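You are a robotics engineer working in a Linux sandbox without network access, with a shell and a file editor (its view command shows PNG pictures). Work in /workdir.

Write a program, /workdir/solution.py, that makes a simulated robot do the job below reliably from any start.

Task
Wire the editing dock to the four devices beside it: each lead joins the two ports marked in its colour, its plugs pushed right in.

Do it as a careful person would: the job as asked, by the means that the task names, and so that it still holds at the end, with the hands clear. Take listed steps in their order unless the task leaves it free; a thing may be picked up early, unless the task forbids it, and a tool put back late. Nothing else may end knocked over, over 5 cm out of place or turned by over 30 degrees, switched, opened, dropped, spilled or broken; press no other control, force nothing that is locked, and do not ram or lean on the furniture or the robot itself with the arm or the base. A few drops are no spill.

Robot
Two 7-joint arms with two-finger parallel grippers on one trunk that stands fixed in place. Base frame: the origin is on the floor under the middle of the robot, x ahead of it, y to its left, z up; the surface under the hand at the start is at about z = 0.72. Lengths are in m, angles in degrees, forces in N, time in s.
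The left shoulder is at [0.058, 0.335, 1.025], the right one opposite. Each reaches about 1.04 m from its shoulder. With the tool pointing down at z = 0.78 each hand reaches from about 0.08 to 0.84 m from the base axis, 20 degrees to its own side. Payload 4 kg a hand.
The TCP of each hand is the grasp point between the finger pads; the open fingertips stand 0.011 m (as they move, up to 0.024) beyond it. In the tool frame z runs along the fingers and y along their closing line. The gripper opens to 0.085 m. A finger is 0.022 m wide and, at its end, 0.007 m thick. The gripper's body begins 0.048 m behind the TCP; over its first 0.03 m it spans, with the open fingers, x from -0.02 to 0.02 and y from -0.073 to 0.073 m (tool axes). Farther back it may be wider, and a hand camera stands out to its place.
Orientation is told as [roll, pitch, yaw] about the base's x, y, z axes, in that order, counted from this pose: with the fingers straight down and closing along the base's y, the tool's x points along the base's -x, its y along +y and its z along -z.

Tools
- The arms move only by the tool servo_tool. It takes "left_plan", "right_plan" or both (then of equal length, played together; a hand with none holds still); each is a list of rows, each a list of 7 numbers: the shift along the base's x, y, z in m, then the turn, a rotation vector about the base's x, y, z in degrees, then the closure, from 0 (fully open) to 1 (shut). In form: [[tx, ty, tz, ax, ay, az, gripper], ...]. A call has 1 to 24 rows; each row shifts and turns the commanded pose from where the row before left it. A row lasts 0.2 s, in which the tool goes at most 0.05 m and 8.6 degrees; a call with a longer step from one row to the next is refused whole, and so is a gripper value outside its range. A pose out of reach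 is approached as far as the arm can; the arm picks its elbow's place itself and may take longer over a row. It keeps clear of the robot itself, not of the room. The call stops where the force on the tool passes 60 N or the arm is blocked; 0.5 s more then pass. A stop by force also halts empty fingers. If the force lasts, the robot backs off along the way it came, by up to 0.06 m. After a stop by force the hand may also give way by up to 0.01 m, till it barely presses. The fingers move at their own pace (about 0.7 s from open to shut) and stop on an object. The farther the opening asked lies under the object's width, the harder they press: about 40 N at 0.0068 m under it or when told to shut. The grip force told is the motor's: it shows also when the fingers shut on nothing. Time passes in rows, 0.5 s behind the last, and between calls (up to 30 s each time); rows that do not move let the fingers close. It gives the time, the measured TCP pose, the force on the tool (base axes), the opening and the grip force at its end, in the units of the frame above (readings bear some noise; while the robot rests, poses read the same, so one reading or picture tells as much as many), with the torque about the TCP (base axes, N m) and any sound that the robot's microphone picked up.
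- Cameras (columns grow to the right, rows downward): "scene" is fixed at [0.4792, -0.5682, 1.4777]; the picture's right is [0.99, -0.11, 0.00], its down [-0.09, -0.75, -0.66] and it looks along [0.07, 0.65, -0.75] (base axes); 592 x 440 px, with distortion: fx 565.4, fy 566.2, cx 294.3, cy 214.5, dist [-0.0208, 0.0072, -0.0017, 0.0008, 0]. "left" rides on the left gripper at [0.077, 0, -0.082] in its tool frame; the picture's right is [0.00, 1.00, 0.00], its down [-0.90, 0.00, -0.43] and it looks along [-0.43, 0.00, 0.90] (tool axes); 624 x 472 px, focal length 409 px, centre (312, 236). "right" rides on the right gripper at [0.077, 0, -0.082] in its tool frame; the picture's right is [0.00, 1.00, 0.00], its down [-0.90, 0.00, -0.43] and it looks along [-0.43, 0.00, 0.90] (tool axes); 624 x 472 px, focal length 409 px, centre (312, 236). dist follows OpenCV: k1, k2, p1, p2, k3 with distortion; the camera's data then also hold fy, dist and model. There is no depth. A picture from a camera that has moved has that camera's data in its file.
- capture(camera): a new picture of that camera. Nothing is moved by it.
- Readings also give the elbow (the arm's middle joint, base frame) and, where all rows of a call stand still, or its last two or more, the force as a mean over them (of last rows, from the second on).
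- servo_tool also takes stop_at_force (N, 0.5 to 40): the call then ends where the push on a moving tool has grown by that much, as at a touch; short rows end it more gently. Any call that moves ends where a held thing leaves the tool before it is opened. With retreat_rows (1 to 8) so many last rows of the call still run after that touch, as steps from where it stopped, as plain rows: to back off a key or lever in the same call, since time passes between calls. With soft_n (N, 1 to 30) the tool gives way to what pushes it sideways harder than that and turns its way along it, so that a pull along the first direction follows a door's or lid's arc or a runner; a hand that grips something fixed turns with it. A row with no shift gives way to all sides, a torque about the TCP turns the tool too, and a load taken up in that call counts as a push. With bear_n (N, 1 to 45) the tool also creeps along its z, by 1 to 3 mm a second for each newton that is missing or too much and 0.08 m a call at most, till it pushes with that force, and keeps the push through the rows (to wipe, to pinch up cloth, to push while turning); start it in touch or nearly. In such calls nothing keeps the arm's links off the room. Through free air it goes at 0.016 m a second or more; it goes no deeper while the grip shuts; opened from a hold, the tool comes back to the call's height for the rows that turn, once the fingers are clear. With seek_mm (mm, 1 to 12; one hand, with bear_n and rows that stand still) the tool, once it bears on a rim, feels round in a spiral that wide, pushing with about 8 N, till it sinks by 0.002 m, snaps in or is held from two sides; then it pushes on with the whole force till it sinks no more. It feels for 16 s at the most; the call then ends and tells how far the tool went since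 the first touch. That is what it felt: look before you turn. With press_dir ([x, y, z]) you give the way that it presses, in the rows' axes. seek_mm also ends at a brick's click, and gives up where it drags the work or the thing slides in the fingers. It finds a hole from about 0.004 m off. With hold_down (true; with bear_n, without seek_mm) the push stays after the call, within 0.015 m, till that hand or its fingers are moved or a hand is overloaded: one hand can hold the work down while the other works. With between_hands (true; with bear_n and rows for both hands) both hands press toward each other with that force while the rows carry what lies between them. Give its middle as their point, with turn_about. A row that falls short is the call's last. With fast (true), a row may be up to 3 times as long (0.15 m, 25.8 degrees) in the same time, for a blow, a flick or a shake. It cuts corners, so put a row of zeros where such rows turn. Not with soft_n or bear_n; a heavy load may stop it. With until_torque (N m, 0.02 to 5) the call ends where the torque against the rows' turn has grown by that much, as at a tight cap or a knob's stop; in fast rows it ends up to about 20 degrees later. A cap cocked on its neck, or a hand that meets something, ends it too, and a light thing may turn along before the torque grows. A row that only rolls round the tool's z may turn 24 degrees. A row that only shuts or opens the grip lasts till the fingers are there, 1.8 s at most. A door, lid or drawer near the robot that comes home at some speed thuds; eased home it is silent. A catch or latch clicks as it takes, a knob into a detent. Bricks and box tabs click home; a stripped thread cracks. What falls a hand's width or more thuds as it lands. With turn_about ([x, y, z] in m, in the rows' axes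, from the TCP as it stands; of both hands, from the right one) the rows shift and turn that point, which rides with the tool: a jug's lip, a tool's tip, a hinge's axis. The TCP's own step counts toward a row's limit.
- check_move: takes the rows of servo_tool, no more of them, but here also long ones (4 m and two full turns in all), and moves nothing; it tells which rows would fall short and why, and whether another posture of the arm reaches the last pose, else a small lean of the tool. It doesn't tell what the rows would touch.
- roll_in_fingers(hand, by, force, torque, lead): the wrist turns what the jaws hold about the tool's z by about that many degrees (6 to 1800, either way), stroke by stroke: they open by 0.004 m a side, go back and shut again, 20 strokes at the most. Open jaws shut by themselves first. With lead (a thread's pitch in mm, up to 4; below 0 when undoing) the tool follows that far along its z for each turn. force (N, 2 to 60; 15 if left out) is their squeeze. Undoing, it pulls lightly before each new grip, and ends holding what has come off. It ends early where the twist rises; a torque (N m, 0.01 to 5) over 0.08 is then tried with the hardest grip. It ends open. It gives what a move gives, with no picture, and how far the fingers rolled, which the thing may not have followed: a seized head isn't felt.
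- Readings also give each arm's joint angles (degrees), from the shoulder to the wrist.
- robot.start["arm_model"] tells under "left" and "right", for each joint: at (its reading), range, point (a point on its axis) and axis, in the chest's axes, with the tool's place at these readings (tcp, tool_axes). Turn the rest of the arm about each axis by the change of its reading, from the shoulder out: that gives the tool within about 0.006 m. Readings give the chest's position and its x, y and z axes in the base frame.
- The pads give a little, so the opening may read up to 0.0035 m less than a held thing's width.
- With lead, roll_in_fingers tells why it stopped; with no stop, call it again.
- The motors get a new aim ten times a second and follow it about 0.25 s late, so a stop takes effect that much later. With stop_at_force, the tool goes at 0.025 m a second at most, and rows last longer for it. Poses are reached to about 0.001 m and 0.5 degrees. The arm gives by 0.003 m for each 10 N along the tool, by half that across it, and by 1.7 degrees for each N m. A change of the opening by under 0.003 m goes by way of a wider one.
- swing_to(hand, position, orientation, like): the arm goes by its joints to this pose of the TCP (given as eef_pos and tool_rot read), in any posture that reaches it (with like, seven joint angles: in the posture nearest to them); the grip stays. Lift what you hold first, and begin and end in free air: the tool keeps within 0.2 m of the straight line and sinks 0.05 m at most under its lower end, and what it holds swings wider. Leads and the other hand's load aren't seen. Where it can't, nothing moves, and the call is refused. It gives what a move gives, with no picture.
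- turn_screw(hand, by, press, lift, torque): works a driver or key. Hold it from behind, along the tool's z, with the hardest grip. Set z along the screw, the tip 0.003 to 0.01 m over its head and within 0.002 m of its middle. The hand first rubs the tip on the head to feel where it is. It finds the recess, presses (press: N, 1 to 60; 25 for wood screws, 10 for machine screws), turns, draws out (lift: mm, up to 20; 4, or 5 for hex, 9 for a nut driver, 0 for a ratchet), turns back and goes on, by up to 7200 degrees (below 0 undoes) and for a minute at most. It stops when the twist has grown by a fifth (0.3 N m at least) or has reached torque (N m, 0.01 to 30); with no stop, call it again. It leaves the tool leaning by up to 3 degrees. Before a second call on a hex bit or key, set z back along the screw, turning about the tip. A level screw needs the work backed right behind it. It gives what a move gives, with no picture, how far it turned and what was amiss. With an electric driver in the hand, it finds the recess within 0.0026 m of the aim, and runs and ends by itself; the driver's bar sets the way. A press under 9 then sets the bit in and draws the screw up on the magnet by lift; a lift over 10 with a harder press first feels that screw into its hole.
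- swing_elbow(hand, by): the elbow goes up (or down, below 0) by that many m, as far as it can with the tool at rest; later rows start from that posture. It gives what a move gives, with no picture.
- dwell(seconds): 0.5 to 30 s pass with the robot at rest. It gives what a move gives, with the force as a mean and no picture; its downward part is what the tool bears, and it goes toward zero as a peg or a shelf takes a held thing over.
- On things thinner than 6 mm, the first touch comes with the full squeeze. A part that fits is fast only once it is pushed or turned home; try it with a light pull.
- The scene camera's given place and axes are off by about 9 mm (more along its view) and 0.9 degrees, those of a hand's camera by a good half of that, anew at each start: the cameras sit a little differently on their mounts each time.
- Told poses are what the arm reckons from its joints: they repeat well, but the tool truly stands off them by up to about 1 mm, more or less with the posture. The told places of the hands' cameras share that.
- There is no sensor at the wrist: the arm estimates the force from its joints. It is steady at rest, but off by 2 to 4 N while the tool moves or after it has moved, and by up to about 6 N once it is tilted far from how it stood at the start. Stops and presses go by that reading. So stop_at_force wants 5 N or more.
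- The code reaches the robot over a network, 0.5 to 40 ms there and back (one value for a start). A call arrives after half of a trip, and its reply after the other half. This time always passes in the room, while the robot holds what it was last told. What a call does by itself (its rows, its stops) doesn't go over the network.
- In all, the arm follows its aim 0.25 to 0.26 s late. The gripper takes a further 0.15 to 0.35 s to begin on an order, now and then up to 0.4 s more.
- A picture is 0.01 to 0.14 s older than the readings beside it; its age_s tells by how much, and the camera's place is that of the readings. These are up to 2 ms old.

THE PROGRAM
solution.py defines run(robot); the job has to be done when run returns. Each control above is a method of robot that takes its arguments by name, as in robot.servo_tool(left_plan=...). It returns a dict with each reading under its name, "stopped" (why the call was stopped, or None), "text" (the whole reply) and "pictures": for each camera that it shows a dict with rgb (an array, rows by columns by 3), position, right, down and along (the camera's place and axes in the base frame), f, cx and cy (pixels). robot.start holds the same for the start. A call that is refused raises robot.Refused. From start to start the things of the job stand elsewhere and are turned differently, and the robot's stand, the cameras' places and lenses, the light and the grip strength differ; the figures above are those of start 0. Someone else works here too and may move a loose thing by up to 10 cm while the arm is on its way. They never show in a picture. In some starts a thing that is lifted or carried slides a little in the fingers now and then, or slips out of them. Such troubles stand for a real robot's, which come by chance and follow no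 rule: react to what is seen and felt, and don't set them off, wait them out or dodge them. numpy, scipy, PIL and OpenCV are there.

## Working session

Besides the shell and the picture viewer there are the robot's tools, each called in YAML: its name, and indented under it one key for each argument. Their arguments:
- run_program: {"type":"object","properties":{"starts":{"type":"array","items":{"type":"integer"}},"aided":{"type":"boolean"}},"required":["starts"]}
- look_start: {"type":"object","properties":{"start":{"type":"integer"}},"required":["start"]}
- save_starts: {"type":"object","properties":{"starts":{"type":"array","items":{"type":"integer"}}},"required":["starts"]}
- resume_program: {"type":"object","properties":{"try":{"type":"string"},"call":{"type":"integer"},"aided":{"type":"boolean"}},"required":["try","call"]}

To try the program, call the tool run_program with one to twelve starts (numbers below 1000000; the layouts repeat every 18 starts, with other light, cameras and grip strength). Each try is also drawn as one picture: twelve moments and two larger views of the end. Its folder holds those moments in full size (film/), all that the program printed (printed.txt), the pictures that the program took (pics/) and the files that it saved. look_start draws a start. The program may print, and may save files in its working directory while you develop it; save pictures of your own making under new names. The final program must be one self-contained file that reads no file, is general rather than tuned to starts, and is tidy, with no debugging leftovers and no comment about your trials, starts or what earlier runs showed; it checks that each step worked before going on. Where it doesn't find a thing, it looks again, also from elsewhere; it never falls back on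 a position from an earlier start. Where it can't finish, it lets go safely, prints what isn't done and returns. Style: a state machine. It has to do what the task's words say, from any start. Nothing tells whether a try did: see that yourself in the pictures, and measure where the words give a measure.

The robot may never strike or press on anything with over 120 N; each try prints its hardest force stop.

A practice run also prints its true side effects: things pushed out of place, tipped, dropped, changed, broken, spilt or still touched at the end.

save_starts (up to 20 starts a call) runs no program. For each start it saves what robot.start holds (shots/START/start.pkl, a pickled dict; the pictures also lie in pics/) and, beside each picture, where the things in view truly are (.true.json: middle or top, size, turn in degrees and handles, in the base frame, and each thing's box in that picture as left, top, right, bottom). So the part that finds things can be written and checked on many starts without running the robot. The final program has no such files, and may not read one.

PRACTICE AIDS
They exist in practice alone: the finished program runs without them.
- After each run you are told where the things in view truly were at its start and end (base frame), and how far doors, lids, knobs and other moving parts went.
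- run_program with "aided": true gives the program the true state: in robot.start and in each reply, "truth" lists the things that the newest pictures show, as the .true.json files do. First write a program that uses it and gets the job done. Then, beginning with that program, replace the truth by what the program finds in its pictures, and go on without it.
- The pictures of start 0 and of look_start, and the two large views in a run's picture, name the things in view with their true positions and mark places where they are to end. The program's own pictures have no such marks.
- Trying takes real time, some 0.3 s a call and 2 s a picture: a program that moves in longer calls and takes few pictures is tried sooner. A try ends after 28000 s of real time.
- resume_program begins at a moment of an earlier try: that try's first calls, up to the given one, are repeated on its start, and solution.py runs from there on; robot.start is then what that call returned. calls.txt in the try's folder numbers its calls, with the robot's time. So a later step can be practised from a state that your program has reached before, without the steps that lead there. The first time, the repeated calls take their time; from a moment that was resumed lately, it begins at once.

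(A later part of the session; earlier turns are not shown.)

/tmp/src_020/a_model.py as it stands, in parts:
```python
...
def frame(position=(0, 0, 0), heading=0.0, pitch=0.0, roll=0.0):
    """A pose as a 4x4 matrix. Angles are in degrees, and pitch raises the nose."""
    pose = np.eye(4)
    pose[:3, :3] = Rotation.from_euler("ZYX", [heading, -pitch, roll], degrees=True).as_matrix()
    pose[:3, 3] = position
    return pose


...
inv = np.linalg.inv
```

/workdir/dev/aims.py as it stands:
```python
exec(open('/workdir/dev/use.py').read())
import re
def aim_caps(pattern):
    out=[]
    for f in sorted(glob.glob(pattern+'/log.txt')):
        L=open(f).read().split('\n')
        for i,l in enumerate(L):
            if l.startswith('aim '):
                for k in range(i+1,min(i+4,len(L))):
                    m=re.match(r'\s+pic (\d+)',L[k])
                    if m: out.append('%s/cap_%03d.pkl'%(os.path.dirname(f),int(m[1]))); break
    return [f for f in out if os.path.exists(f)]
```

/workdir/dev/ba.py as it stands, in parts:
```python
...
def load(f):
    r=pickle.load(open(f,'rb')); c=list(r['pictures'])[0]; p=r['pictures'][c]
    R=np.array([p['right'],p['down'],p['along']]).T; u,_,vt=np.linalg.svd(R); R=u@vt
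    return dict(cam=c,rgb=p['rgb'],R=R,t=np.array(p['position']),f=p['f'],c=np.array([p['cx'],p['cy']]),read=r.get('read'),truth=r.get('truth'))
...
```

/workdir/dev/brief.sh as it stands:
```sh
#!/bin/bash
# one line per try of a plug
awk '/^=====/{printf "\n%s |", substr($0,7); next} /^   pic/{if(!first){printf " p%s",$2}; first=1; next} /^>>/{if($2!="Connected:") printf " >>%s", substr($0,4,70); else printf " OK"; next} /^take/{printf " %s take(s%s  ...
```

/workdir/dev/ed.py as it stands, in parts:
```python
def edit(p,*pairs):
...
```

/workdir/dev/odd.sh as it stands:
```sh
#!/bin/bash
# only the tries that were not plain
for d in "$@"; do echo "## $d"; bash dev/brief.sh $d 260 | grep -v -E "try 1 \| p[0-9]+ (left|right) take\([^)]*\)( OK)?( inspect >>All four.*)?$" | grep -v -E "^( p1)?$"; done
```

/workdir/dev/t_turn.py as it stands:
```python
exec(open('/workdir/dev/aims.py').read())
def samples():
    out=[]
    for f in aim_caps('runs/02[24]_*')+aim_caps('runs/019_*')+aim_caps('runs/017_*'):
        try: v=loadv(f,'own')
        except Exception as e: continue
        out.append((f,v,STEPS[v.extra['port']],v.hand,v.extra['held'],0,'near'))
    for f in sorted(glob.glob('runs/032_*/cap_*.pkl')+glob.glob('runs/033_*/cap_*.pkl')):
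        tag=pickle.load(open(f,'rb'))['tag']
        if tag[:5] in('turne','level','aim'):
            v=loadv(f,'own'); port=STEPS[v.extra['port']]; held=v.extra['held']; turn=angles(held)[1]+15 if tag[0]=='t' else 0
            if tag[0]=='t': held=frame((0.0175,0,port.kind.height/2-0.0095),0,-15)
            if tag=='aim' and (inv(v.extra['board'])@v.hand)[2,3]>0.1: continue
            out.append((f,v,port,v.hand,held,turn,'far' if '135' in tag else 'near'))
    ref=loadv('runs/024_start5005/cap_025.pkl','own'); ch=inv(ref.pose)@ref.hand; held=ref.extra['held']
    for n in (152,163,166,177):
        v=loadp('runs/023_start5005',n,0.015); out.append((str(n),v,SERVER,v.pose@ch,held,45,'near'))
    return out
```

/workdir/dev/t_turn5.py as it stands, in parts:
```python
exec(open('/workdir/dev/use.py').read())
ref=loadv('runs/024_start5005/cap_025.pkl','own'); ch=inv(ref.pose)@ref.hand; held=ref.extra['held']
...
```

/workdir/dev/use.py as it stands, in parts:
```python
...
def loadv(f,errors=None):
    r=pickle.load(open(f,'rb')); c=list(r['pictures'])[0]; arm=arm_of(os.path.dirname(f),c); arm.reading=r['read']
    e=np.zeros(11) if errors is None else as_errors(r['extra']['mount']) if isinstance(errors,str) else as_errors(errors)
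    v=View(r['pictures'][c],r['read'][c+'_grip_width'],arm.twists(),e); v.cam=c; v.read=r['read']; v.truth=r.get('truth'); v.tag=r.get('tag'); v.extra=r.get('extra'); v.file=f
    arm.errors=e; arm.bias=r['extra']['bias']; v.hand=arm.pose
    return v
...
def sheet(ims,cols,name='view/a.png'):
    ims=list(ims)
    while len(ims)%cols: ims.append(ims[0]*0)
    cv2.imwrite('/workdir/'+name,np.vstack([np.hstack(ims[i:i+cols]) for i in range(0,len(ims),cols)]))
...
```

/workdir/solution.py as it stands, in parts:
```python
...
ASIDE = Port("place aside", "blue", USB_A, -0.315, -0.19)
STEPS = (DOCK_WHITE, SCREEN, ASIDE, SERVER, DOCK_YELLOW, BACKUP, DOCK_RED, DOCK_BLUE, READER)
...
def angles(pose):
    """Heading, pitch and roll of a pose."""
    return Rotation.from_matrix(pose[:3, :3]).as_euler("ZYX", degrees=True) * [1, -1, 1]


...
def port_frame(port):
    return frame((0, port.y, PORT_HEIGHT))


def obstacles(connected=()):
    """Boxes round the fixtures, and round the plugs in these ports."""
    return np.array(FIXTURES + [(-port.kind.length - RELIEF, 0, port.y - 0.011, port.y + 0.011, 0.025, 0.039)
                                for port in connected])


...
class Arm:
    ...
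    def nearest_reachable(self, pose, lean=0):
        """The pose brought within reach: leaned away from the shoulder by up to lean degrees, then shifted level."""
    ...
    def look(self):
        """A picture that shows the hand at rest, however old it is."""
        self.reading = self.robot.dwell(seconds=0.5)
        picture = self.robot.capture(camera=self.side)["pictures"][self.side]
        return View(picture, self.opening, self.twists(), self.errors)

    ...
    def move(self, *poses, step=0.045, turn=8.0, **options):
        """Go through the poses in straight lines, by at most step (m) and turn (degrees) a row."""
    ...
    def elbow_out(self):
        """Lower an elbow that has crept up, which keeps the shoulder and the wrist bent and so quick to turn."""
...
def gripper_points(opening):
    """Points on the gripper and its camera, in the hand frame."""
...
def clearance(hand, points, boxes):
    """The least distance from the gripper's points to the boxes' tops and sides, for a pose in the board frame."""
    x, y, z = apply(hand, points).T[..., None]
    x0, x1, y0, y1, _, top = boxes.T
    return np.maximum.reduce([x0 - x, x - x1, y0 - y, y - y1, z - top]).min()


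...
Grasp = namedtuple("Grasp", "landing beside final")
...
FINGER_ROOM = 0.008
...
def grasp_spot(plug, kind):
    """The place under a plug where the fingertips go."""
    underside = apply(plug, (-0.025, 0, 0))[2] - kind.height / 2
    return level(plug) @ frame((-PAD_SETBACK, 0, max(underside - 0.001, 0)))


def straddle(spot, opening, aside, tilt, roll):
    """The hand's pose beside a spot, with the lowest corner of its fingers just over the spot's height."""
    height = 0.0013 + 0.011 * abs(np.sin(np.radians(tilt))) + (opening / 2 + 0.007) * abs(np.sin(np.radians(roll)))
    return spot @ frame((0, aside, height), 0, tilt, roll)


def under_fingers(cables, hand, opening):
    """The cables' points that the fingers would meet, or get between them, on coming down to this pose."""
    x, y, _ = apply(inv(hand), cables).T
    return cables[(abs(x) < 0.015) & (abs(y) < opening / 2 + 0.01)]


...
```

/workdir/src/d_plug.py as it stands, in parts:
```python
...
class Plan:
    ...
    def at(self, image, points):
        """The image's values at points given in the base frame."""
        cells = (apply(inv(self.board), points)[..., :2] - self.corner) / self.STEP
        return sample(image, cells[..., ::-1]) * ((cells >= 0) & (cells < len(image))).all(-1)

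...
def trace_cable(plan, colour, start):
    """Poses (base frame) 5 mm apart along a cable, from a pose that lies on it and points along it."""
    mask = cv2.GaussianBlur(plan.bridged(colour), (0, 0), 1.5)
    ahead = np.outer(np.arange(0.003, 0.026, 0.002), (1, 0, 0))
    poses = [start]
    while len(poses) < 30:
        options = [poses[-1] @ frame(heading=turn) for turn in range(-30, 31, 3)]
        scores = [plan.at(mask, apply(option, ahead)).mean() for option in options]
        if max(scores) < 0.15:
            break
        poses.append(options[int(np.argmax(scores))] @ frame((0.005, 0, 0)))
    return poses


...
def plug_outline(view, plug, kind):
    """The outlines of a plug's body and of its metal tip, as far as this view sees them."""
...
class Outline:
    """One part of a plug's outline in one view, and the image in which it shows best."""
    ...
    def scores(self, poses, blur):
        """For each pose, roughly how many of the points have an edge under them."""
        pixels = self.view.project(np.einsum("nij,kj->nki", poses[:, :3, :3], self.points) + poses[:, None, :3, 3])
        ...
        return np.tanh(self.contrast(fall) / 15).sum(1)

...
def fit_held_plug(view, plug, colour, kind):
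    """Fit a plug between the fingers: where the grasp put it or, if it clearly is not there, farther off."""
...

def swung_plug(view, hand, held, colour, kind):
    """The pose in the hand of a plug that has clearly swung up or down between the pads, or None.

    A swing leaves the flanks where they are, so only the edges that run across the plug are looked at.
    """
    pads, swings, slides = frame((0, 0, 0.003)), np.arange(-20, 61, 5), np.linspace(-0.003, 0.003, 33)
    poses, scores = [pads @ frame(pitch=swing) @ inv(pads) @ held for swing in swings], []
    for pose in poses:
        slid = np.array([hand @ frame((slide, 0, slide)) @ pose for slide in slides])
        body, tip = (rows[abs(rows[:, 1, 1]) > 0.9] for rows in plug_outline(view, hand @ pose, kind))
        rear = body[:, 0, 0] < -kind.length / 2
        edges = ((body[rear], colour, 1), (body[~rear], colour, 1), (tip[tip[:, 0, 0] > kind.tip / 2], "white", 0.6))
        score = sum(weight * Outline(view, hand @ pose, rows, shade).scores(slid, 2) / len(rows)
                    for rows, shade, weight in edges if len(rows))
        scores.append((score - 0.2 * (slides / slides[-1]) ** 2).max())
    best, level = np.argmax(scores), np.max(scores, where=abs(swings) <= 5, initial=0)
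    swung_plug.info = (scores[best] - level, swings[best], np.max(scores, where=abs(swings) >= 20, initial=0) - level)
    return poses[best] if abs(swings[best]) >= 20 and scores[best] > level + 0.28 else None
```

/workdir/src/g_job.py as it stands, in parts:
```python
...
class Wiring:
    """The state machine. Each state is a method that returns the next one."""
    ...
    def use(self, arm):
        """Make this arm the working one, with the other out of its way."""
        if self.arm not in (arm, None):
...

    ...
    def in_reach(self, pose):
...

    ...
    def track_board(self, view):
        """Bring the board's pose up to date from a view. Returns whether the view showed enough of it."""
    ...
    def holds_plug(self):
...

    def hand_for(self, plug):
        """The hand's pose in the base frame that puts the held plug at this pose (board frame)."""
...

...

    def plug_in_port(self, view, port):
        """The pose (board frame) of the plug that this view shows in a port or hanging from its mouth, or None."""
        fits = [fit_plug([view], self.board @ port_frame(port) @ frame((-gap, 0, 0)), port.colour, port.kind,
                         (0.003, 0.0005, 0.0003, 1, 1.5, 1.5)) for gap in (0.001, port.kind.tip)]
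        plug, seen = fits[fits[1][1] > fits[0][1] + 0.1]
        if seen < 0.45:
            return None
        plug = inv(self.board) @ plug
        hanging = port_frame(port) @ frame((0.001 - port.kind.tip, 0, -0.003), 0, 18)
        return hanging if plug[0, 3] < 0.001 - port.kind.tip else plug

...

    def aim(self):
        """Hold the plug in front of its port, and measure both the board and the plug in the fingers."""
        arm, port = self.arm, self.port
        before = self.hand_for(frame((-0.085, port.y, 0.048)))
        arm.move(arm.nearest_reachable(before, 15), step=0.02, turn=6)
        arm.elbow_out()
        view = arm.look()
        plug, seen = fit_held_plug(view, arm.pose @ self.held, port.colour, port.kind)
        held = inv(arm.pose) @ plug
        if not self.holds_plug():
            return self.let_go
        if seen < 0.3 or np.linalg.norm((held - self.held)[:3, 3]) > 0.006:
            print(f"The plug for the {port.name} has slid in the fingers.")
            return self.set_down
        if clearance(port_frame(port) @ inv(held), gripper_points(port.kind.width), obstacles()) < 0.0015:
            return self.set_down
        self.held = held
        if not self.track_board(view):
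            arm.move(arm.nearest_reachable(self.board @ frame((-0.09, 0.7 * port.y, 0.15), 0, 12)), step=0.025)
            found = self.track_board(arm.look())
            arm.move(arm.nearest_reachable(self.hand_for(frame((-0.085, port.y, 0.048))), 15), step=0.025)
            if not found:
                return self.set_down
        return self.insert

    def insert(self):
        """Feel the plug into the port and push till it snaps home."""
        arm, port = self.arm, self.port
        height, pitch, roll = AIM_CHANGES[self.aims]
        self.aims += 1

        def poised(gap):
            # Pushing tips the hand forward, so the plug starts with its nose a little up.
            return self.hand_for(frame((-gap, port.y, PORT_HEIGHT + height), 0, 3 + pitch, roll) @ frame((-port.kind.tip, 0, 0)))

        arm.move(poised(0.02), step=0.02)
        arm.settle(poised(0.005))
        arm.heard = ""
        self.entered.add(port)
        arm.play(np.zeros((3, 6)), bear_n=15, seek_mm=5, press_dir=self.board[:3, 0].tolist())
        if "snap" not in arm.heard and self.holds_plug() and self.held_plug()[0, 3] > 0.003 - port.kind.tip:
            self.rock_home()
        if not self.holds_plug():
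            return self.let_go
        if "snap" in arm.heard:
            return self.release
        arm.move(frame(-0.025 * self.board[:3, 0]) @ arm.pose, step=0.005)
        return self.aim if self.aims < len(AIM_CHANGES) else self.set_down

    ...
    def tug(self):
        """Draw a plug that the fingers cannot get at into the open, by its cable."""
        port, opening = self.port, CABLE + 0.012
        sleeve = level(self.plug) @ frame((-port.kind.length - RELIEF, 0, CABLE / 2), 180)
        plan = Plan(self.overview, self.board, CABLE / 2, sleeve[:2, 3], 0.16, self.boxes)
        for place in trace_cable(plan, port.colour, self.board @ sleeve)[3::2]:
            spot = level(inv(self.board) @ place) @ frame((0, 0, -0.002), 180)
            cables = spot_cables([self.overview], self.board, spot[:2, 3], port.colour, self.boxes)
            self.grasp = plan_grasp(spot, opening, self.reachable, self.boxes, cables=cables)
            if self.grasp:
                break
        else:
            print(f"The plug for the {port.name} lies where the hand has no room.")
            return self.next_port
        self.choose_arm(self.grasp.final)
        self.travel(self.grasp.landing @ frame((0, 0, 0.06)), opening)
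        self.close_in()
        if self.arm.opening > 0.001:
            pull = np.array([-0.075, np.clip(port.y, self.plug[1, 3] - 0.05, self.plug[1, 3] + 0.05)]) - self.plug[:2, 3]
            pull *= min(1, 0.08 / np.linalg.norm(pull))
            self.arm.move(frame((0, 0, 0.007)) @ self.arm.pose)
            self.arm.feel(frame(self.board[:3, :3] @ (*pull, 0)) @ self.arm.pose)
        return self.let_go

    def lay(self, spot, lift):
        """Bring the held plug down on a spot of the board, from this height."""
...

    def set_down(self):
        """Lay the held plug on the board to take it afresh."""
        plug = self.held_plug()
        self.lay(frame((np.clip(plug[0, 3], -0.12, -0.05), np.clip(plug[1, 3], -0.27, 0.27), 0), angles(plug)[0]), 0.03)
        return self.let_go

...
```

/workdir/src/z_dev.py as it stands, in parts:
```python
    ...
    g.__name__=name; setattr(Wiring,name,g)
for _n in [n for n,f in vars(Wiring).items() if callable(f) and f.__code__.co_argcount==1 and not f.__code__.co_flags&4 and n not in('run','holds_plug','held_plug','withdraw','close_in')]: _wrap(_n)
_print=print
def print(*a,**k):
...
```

View /workdir/view/a.png

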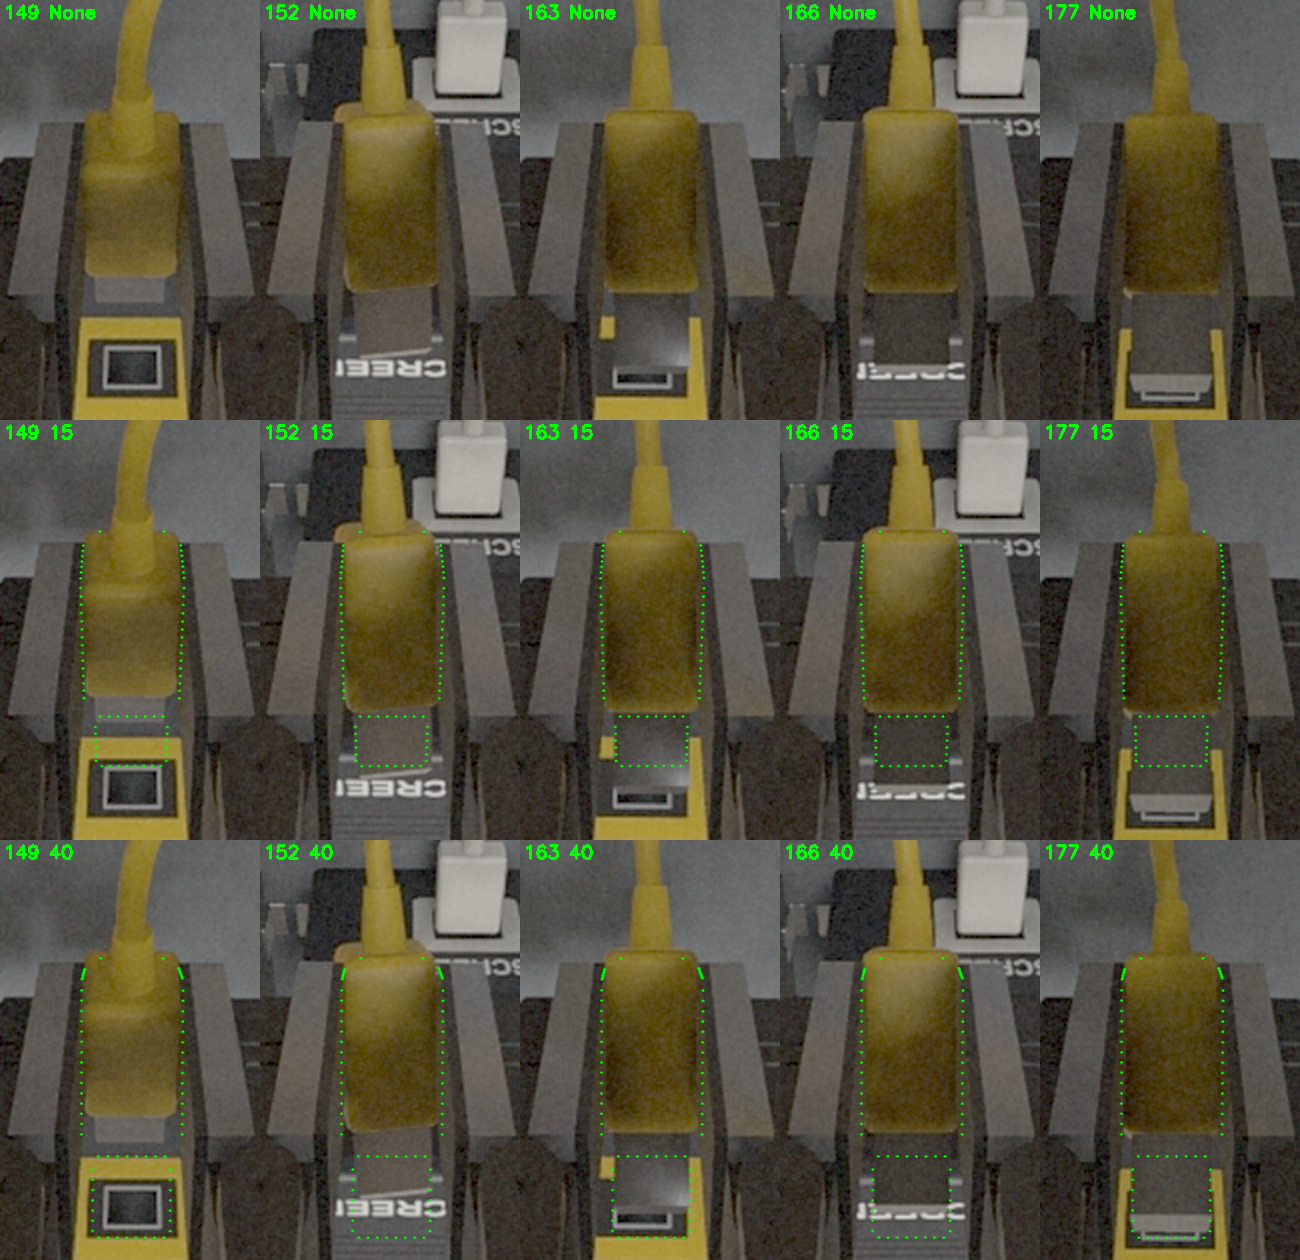

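```bash
cd /workdir; cat > dev/t_turn6.py <<'EOF'
exec(open('/workdir/dev/t_turn.py').read())
import collections
S=[s for s in samples() if s[6]!='far' and s[2].colour!='white' and 'start5014/cap_05' not in s[0]]
def score(view,hand,pose,colour,kind,slides):
    slid = np.array([hand @ frame((slide, 0, slide)) @ pose for slide in slides])
    body, tip = (rows[abs(rows[:, 1, 1]) > 0.9] for rows in plug_outline(view, hand @ pose, kind))
    rear = body[:, 0, 0] < -kind.length / 2
    edges = ((body[rear], colour, 1), (body[~rear], colour, 1), (tip[tip[:, 0, 0] > kind.tip / 2], "white", 0.6))
    s = sum(weight * Outline(view, hand @ pose, rows, shade).scores(slid, 2) / len(rows) for rows, shade, weight in edges if len(rows))
    return (s - 0.2 * (slides / slides[-1]) ** 2).max()
slides=np.linspace(-0.003,0.003,33); SW=np.arange(-20,61,5)
out=[]
for f,v,port,hand,held,true,where in S:
    T=np.array([[score(v,hand,frame(p)@frame(pitch=sw)@inv(frame(p))@held,port.colour,port.kind,slides) for sw in SW] for p in((0,0,0.003),(0.006,0,0.008),(0.012,0,0.012))])
    out.append((f,true,T))
pickle.dump(out,open('/tmp/t6.pkl','wb'))
for use in([0],[1],[0,1],[0,2]):
    by=collections.defaultdict(list)
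    for f,true,T in out:
        s=T[use].max(0); far=np.where(abs(SW)>=20,s,-9)
        by[abs(true)>5].append((round(float(far.max()-s[abs(SW)<=5].max()),2),int(true),int(SW[far.argmax()])))
    print(use); print(' normal',sorted(by[False],reverse=True)[:6]); print(' turned',sorted(by[True]))
EOF
python dev/t_turn6.py
```

```text
[0]
 normal [(0.19, 0, 45), (0.1, 0, 40), (0.08, 0, 45), (0.02, 0, 45), (-0.03, 0, 45), (-0.03, 0, 45)]
 turned [(0.23, 45, 20), (0.37, 45, 55), (0.43, 45, 25), (0.6, 44, 30), (0.63, 45, 50), (0.7, -20, -20), (0.73, 24, 30), (0.74, 19, 40), (0.78, 23, 25), (0.78, 43, 45), (0.8, 37, 45), (0.84, 34, 30), (0.87, 40, 30), (0.91, 29, 30), (0.94, 42, 35), (1.04, 24, 30), (1.07, 28, 30), (1.12, 18, 30), (1.12, 29, 25), (1.12, 44, 30), (1.31, 44, 40), (1.52, 18, 25)]
[1]
 normal [(0.06, 0, 45), (-0.02, 0, 45), (-0.23, 0, 30), (-0.3, 0, 45), (-0.3, 0, 30), (-0.34, 0, 60)]
 turned [(0.31, 45, 25), (0.38, 45, 40), (0.48, 19, 35), (0.54, 24, 35), (0.6, 44, 35), (0.61, 37, 30), (0.62, -20, -20), (0.62, 34, 30), (0.67, 40, 30), (0.69, 23, 25), (0.78, 43, 35), (0.79, 45, 30), (0.8, 45, 40), (0.85, 44, 35), (0.91, 24, 35), (0.93, 28, 30), (0.93, 29, 30), (0.94, 29, 25), (0.97, 42, 40), (1.05, 44, 40), (1.06, 18, 35), (1.53, 18, 30)]
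[0, 1]
 normal [(0.19, 0, 45), (0.1, 0, 40), (0.08, 0, 45), (0.06, 0, 45), (0.02, 0, 45), (-0.02, 0, 45)]
 turned [(0.23, 45, 20), (0.37, 45, 55), (0.6, 44, 30), (0.7, -20, -20), (0.73, 24, 30), (0.74, 19, 40), (0.78, 23, 25), (0.78, 43, 45), (0.79, 45, 30), (0.8, 37, 45), (0.8, 45, 40), (0.84, 34, 30), (0.87, 40, 30), (0.92, 29, 30), (0.97, 42, 40), (1.04, 24, 30), (1.07, 28, 30), (1.12, 18, 30), (1.12, 29, 25), (1.12, 44, 30), (1.31, 44, 40), (1.52, 18, 25)]
[0, 2]
 normal [(0.19, 0, 45), (0.1, 0, 40), (0.08, 0, 45), (0.02, 0, 45), (-0.03, 0, 45), (-0.04, 0, 45)]
 turned [(0.23, 45, 20), (0.4, 45, 20), (0.6, 44, 30), (0.7, -20, -20), (0.7, 45, 35), (0.73, 24, 30), (0.74, 19, 40), (0.78, 23, 25), (0.78, 43, 45), (0.79, 45, 35), (0.8, 37, 45), (0.84, 34, 30), (0.87, 40, 30), (0.91, 29, 30), (0.94, 42, 35), (1.04, 24, 30), (1.05, 29, 25), (1.07, 28, 30), (1.12, 18, 30), (1.12, 44, 30), (1.31, 44, 40), (1.52, 18, 25)]
```

```bash
cd /workdir; cat > /tmp/e.py <<'EOF'
import sys; sys.path.insert(0,'dev')
from ed import edit
s=open('src/d_plug.py').read()
s=s[:s.index('def swung_plug')]+'''def swung_plug(view, hand, held, colour, kind):
    """The pose in the hand of a coloured plug that has clearly swung up or down between the pads, or None.

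    A swing leaves the flanks where they are, so only the edges that run across the plug are looked at.
    """
    pads, swings, slides = frame((0.006, 0, 0.008)), np.arange(-20, 46, 5), np.linspace(-0.003, 0.003, 33)
    poses, scores = [pads @ frame(pitch=swing) @ inv(pads) @ held for swing in swings], []
    for pose in poses:
        slid = np.array([hand @ frame((slide, 0, slide)) @ pose for slide in slides])
        body, tip = (rows[abs(rows[:, 1, 1]) > 0.9] for rows in plug_outline(view, hand @ pose, kind))
        rear = body[:, 0, 0] < -kind.length / 2
        edges = ((body[rear], colour, 1), (body[~rear], colour, 1), (tip[tip[:, 0, 0] > kind.tip / 2], "white", 0.6))
        score = sum(weight * Outline(view, hand @ pose, rows, shade).scores(slid, 2) / len(rows)
                    for rows, shade, weight in edges if len(rows))
        scores.append((score - 0.2 * (slides / slides[-1]) ** 2).max())
    unmoved, swung = (np.where(among, scores, -np.inf) for among in (abs(swings) <= 5, abs(swings) >= 20))
    return poses[swung.argmax()] if swung.max() > unmoved.max() + 0.25 else None
'''
s=s.replace("while len(poses) < 30:","while len(poses) < 40:")
open('src/d_plug.py','w').write(s)
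edit('src/g_job.py',
(('    def aim(self):','    def insert(self):'),'''    def aim(self):
        """Hold the plug in front of its port, and measure the board and then the plug in the fingers."""
        arm, port = self.arm, self.port
        view = self.face_port()
        found = self.track_board(view)
        if not found and self.holds_plug():
            arm.move(arm.nearest_reachable(self.board @ frame((-0.09, 0.7 * port.y, 0.15), 0, 12)), step=0.025)
            found = self.track_board(arm.look())
            view = self.face_port()
        if not self.holds_plug():
            return self.let_go
        swung = None if port.colour == "white" else swung_plug(view, arm.pose, self.held, port.colour, port.kind)
        if swung is not None:
            print(f"The plug for the {port.name} has swung in the fingers.")
            self.held = swung
            return self.set_down
        plug, seen = fit_held_plug(view, arm.pose @ self.held, port.colour, port.kind)
        held = inv(arm.pose) @ plug
        if seen < 0.3 or np.linalg.norm((held - self.held)[:3, 3]) > 0.006:
            print(f"The plug for the {port.name} has slid in the fingers.")
            return self.set_down
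        if not found or clearance(port_frame(port) @ inv(held), gripper_points(port.kind.width), obstacles()) < 0.0015:
            return self.set_down
        self.held = held
        return self.insert

'''),
('''    def plug_in_port(self, view, port):''','''    def face_port(self):
        """Hold the plug a little before and above its port, and look at both."""
        before = self.hand_for(frame((-0.085, self.port.y, 0.048)))
        self.arm.move(self.arm.nearest_reachable(before, 15), step=0.02, turn=6)
        self.arm.elbow_out()
        return self.arm.look()

    def plug_in_port(self, view, port):'''),
('''        self.lay(frame((np.clip(plug[0, 3], -0.12, -0.05), np.clip(plug[1, 3], -0.27, 0.27), 0), angles(plug)[0]), 0.03)
''','''        spot = frame((np.clip(plug[0, 3], -0.12, -0.05), np.clip(plug[1, 3], -0.27, 0.27), 0), angles(plug)[0])
        while spot[0, 3] > -0.14 and clearance(spot @ inv(self.held), gripper_points(0.035), obstacles()) < 0.01:
            spot[0, 3] -= 0.01
        self.lay(spot, 0.03)
'''),
("sleeve[:2, 3], 0.16, self.boxes)","sleeve[:2, 3], 0.2, self.boxes)"),
("""            if self.grasp:
                break""","""            if self.grasp and len(under_fingers(cables, self.grasp.final, opening)) < 20:
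                break"""),
)
edit('src/z_dev.py',("'withdraw','close_in')","'withdraw','close_in','face_port')"))
EOF
python /tmp/e.py; cat > dev/exp_lie.py <<'EOF'

# ---- experiment: plugs that are held at a wrong tilt without the program knowing
_turned={}
_take=Wiring.take
_TURNS=[45,25,35,50,30,40,-20,30,45]
def _take2(self):
    k=STEPS.index(self.port); lie=False
    if self.port is not ASIDE and k not in _turned and self.port.colour!='white':
        turn=_TURNS[(k+int(abs(self.board[1,3])*1000))%9]
        opening=self.port.kind.width+FINGER_ROOM; spot=grasp_spot(self.plug,self.port.kind)
        pose=straddle(spot,opening,0,15-turn,0)
        if not (self.grasp.landing-self.grasp.final).any() and self.in_reach(pose) and clearance(pose,gripper_points(opening),self.boxes)>0.003:
            _turned[k]=turn; self.grasp=Grasp(pose,pose,pose); print('INJECT',turn); lie=True
            self.arm.move(self.arm.nearest_reachable(self.board@pose@frame((0,0,0.06))))
    nxt=_take(self)
    if lie and self.held is not None:
        self.arm.move(frame((0,0,0.04))@self.arm.pose)
        self.held=frame((0.0175,0,self.port.kind.height/2-0.0095),0,-15)
    return nxt
_take2.__name__='take'
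Wiring.take=_take2
EOF
bash dev/build.sh - ; cat dev/exp_lie.py >> solution.py; python -m py_compile solution.py
```

```text
(no output)
```

run_program:
  starts: [5009,5010,5005,5014]

```text
start 5009: the program ran to its end; ended at 622 s after 485 calls; force stops 0; side effects: none; picture: runs/034_start5009/film.png
truly, at the start (base frame, m): red lead middle [0.427, 0.453, 0.733]; red plug middle [0.584, 0.298, 0.736], turned -135.0 degrees; red plug middle [0.273, 0.607, 0.735], turned 45.0 degrees; blue lead middle [0.377, 0.402, 0.733]; blue plug middle [0.533, 0.247, 0.736], turned -135.0 degrees; blue plug middle [0.222, 0.556, 0.735], turned 45.0 degrees; white lead middle [0.496, 0.436, 0.734]; white plug middle [0.341, 0.59, 0.736], turned 45.0 degrees; white plug middle [0.651, 0.282, 0.736], turned -135.0 degrees; yellow lead middle [0.445, 0.385, 0.734]; yellow plug middle [0.287, 0.542, 0.737], turned 45.0 degrees; yellow plug middle [0.603, 0.228, 0.737], turned -135.0 degrees; dock board middle [0.479, 0.461, 0.788], turned -45.0 degrees
truly, at the end (base frame, m): red lead middle [0.292, 0.533, 0.746]; red plug middle [0.446, 0.528, 0.763], turned -45.0 degrees; red plug middle [0.301, 0.672, 0.762], turned -45.0 degrees; blue lead middle [0.346, 0.47, 0.745]; blue plug middle [0.48, 0.495, 0.763], turned -45.0 degrees; blue plug middle [0.377, 0.597, 0.762], turned -45.0 degrees; white lead middle [0.481, 0.334, 0.745]; white plug middle [0.512, 0.461, 0.762], turned -45.0 degrees; white plug middle [0.618, 0.357, 0.763], turned -45.0 degrees; yellow lead middle [0.545, 0.282, 0.746]; yellow plug middle [0.549, 0.431, 0.763], turned -45.0 degrees; yellow plug middle [0.699, 0.281, 0.763], turned -45.0 degrees; dock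 board middle [0.479, 0.461, 0.788], turned -45.0 degrees
INJECT 30
The plug for the picture server has swung in the fingers.
INJECT 45
carry: stopped in row 3 (left hand): the held thing left the tool; the commanded pose is now the measured one
INJECT 45
The plug for the backup unit has swung in the fingers.
INJECT 25
The plug for the dock (red) has swung in the fingers.
INJECT 35
The plug for the dock (blue) has swung in the fingers.
INJECT 50
The plug for the card reader has swung in the fingers.
All four leads are connected.

start 5010: the program ran to its end; ended at 571 s after 433 calls; force stops 0; side effects: none; picture: runs/034_start5010/film.png
truly, at the start (base frame, m): red lead middle [0.627, -0.002, 0.733]; red plug middle [0.636, -0.223, 0.736], turned -178.0 degrees; red plug middle [0.618, 0.216, 0.735], turned 2.0 degrees; blue lead middle [0.555, -0.005, 0.733]; blue plug middle [0.564, -0.226, 0.736], turned -178.0 degrees; blue plug middle [0.547, 0.213, 0.735], turned 2.0 degrees; white lead middle [0.666, -0.062, 0.734]; white plug middle [0.657, 0.156, 0.736], turned 2.0 degrees; white plug middle [0.674, -0.28, 0.736], turned -178.0 degrees; yellow lead middle [0.594, -0.065, 0.734]; yellow plug middle [0.585, 0.158, 0.737], turned 2.0 degrees; yellow plug middle [0.602, -0.287, 0.737], turned -178.0 degrees; dock board middle [0.67, -0.032, 0.788], turned -88.0 degrees
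truly, at the end (base frame, m): red lead middle [0.581, 0.145, 0.747]; red plug middle [0.692, 0.04, 0.762], turned -88.0 degrees; red plug middle [0.684, 0.244, 0.763], turned -88.0 degrees; blue lead middle [0.576, 0.114, 0.74]; blue plug middle [0.694, -0.007, 0.762], turned -88.0 degrees; blue plug middle [0.65, 0.264, 0.735], turned -60.0 degrees; white lead middle [0.585, -0.128, 0.746]; white plug middle [0.695, -0.054, 0.763], turned -88.0 degrees; white plug middle [0.701, -0.202, 0.763], turned -88.0 degrees; yellow lead middle [0.596, -0.206, 0.747]; yellow plug middle [0.701, -0.101, 0.763], turned -88.0 degrees; yellow plug middle [0.709, -0.313, 0.763], turned -88.0 degrees
INJECT 40
The plug for the picture server has swung in the fingers.
INJECT -20
The plug for the dock (yellow) has swung in the fingers.
INJECT -20
The plug for the backup unit has swung in the fingers.
INJECT 45
The plug for the dock (blue) has swung in the fingers.
The plug for the card reader lies where the hand has no room.
The plug for the card reader lies where the hand has no room.
The plug for the card reader lies where the hand has no room.
The plug for the card reader lies where the hand has no room.
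The plug for the card reader lies where the hand has no room.
The plug for the card reader lies where the hand has no room.
The plug for the card reader lies where the hand has no room.
The plug for the card reader lies where the hand has no room.
Not done: no plug in the card reader.

start 5005: the program ran to its end; ended at 572 s after 444 calls; force stops 0; side effects: none; picture: runs/034_start5005/film.png
truly, at the start (base frame, m): red lead middle [0.409, 0.47, 0.733]; red plug middle [0.567, 0.316, 0.736], turned -134.0 degrees; red plug middle [0.253, 0.622, 0.735], turned 46.0 degrees; blue lead middle [0.359, 0.418, 0.733]; blue plug middle [0.517, 0.265, 0.736], turned -134.0 degrees; blue plug middle [0.202, 0.57, 0.735], turned 46.0 degrees; white lead middle [0.478, 0.453, 0.734]; white plug middle [0.321, 0.605, 0.736], turned 46.0 degrees; white plug middle [0.635, 0.301, 0.736], turned -134.0 degrees; yellow lead middle [0.428, 0.402, 0.734]; yellow plug middle [0.268, 0.557, 0.737], turned 46.0 degrees; yellow plug middle [0.588, 0.247, 0.737], turned -134.0 degrees; dock board middle [0.461, 0.478, 0.788], turned -44.0 degrees
truly, at the end (base frame, m): red lead middle [0.273, 0.546, 0.747]; red plug middle [0.427, 0.545, 0.763], turned -45.0 degrees; red plug middle [0.28, 0.687, 0.762], turned -44.0 degrees; blue lead middle [0.327, 0.49, 0.745]; blue plug middle [0.461, 0.512, 0.763], turned -44.0 degrees; blue plug middle [0.357, 0.613, 0.763], turned -44.0 degrees; white lead middle [0.465, 0.351, 0.745]; white plug middle [0.494, 0.479, 0.762], turned -44.0 degrees; white plug middle [0.601, 0.375, 0.763], turned -44.0 degrees; yellow lead middle [0.527, 0.301, 0.747]; yellow plug middle [0.531, 0.449, 0.763], turned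 -44.0 degrees; yellow plug middle [0.683, 0.301, 0.763], turned -44.0 degrees; dock board middle [0.461, 0.479, 0.788], turned -44.0 degrees
INJECT 40
The plug for the picture server has swung in the fingers.
INJECT -20
The plug for the dock (yellow) has swung in the fingers.
INJECT 30
The plug for the backup unit has swung in the fingers.
INJECT 45
The plug for the dock (red) has swung in the fingers.
INJECT 25
The plug for the dock (blue) has swung in the fingers.
All four leads are connected.

start 5014: the program ran to its end; ended at 1047 s after 780 calls; force stops 0; side effects: none; picture: runs/034_start5014/film.png
truly, at the start (base frame, m): red lead middle [0.634, 0.057, 0.733]; red plug middle [0.64, -0.164, 0.736], turned -178.0 degrees; red plug middle [0.629, 0.275, 0.735], turned 1.0 degrees; blue lead middle [0.562, 0.055, 0.733]; blue plug middle [0.568, -0.165, 0.736], turned -178.0 degrees; blue plug middle [0.557, 0.273, 0.735], turned 1.0 degrees; white lead middle [0.672, -0.003, 0.734]; white plug middle [0.666, 0.215, 0.736], turned 2.0 degrees; white plug middle [0.678, -0.222, 0.736], turned -179.0 degrees; yellow lead middle [0.6, -0.005, 0.734]; yellow plug middle [0.594, 0.217, 0.737], turned 2.0 degrees; yellow plug middle [0.606, -0.228, 0.737], turned -178.0 degrees; dock board middle [0.677, 0.027, 0.788], turned -89.0 degrees
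truly, at the end (base frame, m): red lead middle [0.593, 0.204, 0.745]; red plug middle [0.702, 0.098, 0.763], turned -89.0 degrees; red plug middle [0.697, 0.303, 0.762], turned -89.0 degrees; blue lead middle [0.492, 0.182, 0.526]; blue plug middle [0.484, 0.187, 0.316], turned -124.0 degrees; blue plug middle [0.493, 0.18, 0.742], turned 125.0 degrees; white lead middle [0.592, -0.069, 0.746]; white plug middle [0.703, 0.005, 0.762], turned -89.0 degrees; white plug middle [0.706, -0.144, 0.763], turned -89.0 degrees; yellow lead middle [0.601, -0.149, 0.747]; yellow plug middle [0.708, -0.043, 0.763], turned -89.0 degrees; yellow plug middle [0.712, -0.255, 0.763], turned -89.0 degrees
INJECT 40
The plug for the picture server has swung in the fingers.
INJECT -20
The plug for the dock (yellow) has swung in the fingers.
INJECT -20
The plug for the backup unit has slid in the fingers.
INJECT 45
The plug for the dock (blue) has swung in the fingers.
The fingers missed the plug for the dock (blue).
The fingers missed the plug for the dock (blue).
The fingers missed the plug for the dock (blue).
The fingers missed the plug for the dock (blue).
INJECT 25
The plug for the card reader has swung in the fingers.
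No free plug was seen for the dock (blue).
No free plug was seen for the dock (blue).
No free plug was seen for the dock (blue).
Not done: no plug in the card reader, dock (blue).
```

```bash
cd /workdir; bash dev/odd.sh runs/034_start5010 runs/034_start5014; grep -n "card reader try 1" -A14 runs/034_start5010/log.txt | cut -c1-200
```

```text
## runs/034_start5010
picture server try 1 | p31 >>INJECT 40 right take(s-0 a0 t-25 r0) >>The plug for the picture server has swung in the fingers. set_down
picture server try 2 | p37 right take(s-0 a8 t1 r-5) OK
dock (yellow) try 1 | p44 >>INJECT -20 right take(s0 a0 t35 r0) >>The plug for the dock (yellow) has swung in the fingers. set_down
dock (yellow) try 2 | p48 right take(s0 a0 t15 r0) OK
backup unit try 1 | p53 >>INJECT -20 left take(s0 a0 t35 r0) >>The plug for the backup unit has swung in the fingers. set_down
backup unit try 2 | p59 left take(s0 a0 t15 r0) OK
dock (blue) try 1 | p71 >>INJECT 45 right take(s-0 a0 t-30 r0) >>The plug for the dock (blue) has swung in the fingers. set_down
dock (blue) try 2 | p75 right take(s0 a0 t15 r0) OK
card reader try 1 | p80 >>The plug for the card reader lies where the hand has no room.
card reader try 2 | p81 >>The plug for the card reader lies where the hand has no room.
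card reader try 3 | p82 >>The plug for the card reader lies where the hand has no room.
card reader try 4 | p83 >>The plug for the card reader lies where the hand has no room.
card reader try 5 | p84 >>The plug for the card reader lies where the hand has no room.
card reader try 6 | p85 >>The plug for the card reader lies where the hand has no room.
card reader try 7 | p86 >>The plug for the card reader lies where the hand has no room.
card reader try 8 | p87 >>The plug for the card reader lies where the hand has no room. inspect >>Not done: no plug in the card reader.
## runs/034_start5014
picture server try 1 | p31 >>INJECT 40 right take(s0 a-0 t-25 r0) >>The plug for the picture server has swung in the fingers. set_down
picture server try 2 | p37 right take(s12 a0 t15 r0) OK
dock (yellow) try 1 | p44 >>INJECT -20 left take(s0 a0 t35 r0) >>The plug for the dock (yellow) has swung in the fingers. set_down
dock (yellow) try 2 | p50 left take(s0 a0 t15 r0) OK
backup unit try 1 | p57 >>INJECT -20 left take(s0 a0 t35 r0) rock_home >>The plug for the backup unit has slid in the fingers. set_down
backup unit try 2 | p67 left take(s0 a0 t15 r0) OK
dock (blue) try 1 | p81 >>INJECT 45 right take(s0 a0 t-30 r0) >>The plug for the dock (blue) has swung in the fingers. set_down
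dock (blue) try 2 | p87 right take(s-0 a-0 t15 r0) >>The fingers missed the plug for the dock (blue).
dock (blue) try 3 | p91 right take(s0 a0 t15 r0) >>The fingers missed the plug for the dock (blue).
dock (blue) try 4 | p95 right take(s0 a0 t15 r-0) >>The fingers missed the plug for the dock (blue).
dock (blue) try 5 | p99 right take(s0 a-0 t15 r-0) >>The fingers missed the plug for the dock (blue).
card reader try 1 | p103 >>INJECT 25 left take(s0 a0 t-10 r0) >>The plug for the card reader has swung in the fingers. set_down
card reader try 2 | p109
card reader try 3 | p116
card reader try 4 | p123
card reader try 5 | p130
dock (blue) try 6 | p137 >>No free plug was seen for the dock (blue).
dock (blue) try 7 | p143 >>No free plug was seen for the dock (blue).
dock (blue) try 8 | p149 >>No free plug was seen for the dock (blue).
card reader try 6 | p155
card reader try 7 | p162
card reader try 8 | p169 inspect >>Not done: no plug in the card reader, dock (blue).
325:===== card reader try 1
326-find_plug right t=530 c=396 
327-   pic 80 left
328-   board 5 rings [0.7 0.6 0. ] [ 0.1 -0.   0. ]
329-   fit blue USB-C 1 seen 0.96 at [-34.9 304.3   4.2] [27.8 -0.7  0.2] moved [-1.7 -1.  -0.3] [-2.2 -0.7  0.2] 
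330-approach left t=537 c=400 
331-tug left t=537 c=400 
332->> The plug for the card reader lies where the hand has no room.
333-next_port left t=537 c=400 
334-===== card reader try 2
335-find_plug left t=537 c=400 
336-   pic 81 left
337-   board 5 rings [-0.1 -0.3  0. ] [-0. -0.  0.]
338-   fit blue USB-C 1 seen 0.98 at [-34.9 304.3   4.2] [28.  -0.7  0.4] moved [-1.8 -0.9 -0.3] [-2.  -0.7  0.4] 
339-approach left t=539 c=403 
```

```bash
cd /workdir; cat > dev/caps.py <<'EOF'
exec(open('/workdir/dev/use.py').read())
d=sys.argv[1]; ims=[]
for n in sys.argv[2:]:
    r=pickle.load(open('%s/cap_%03d.pkl'%(d,int(n)),'rb')); c=list(r['pictures'])[0]
    im=cv2.resize(r['pictures'][c]['rgb'][...,::-1],(468,354),interpolation=cv2.INTER_AREA); im=np.clip((im/255.)**0.7*255,0,255).astype('uint8'); cv2.putText(im,'%s %s %s'%(n,c,r['tag']),(10,25),0,0.6,(0,255,255),2); ims.append(im)
sheet(ims,3)
EOF
python dev/caps.py runs/034_start5010 53 59 65 71 75 80; cp view/a.png view/b.png; python dev/caps.py runs/034_start5014 81 84 87 89 91 99 103 109 111
```

```text
(no output)
```

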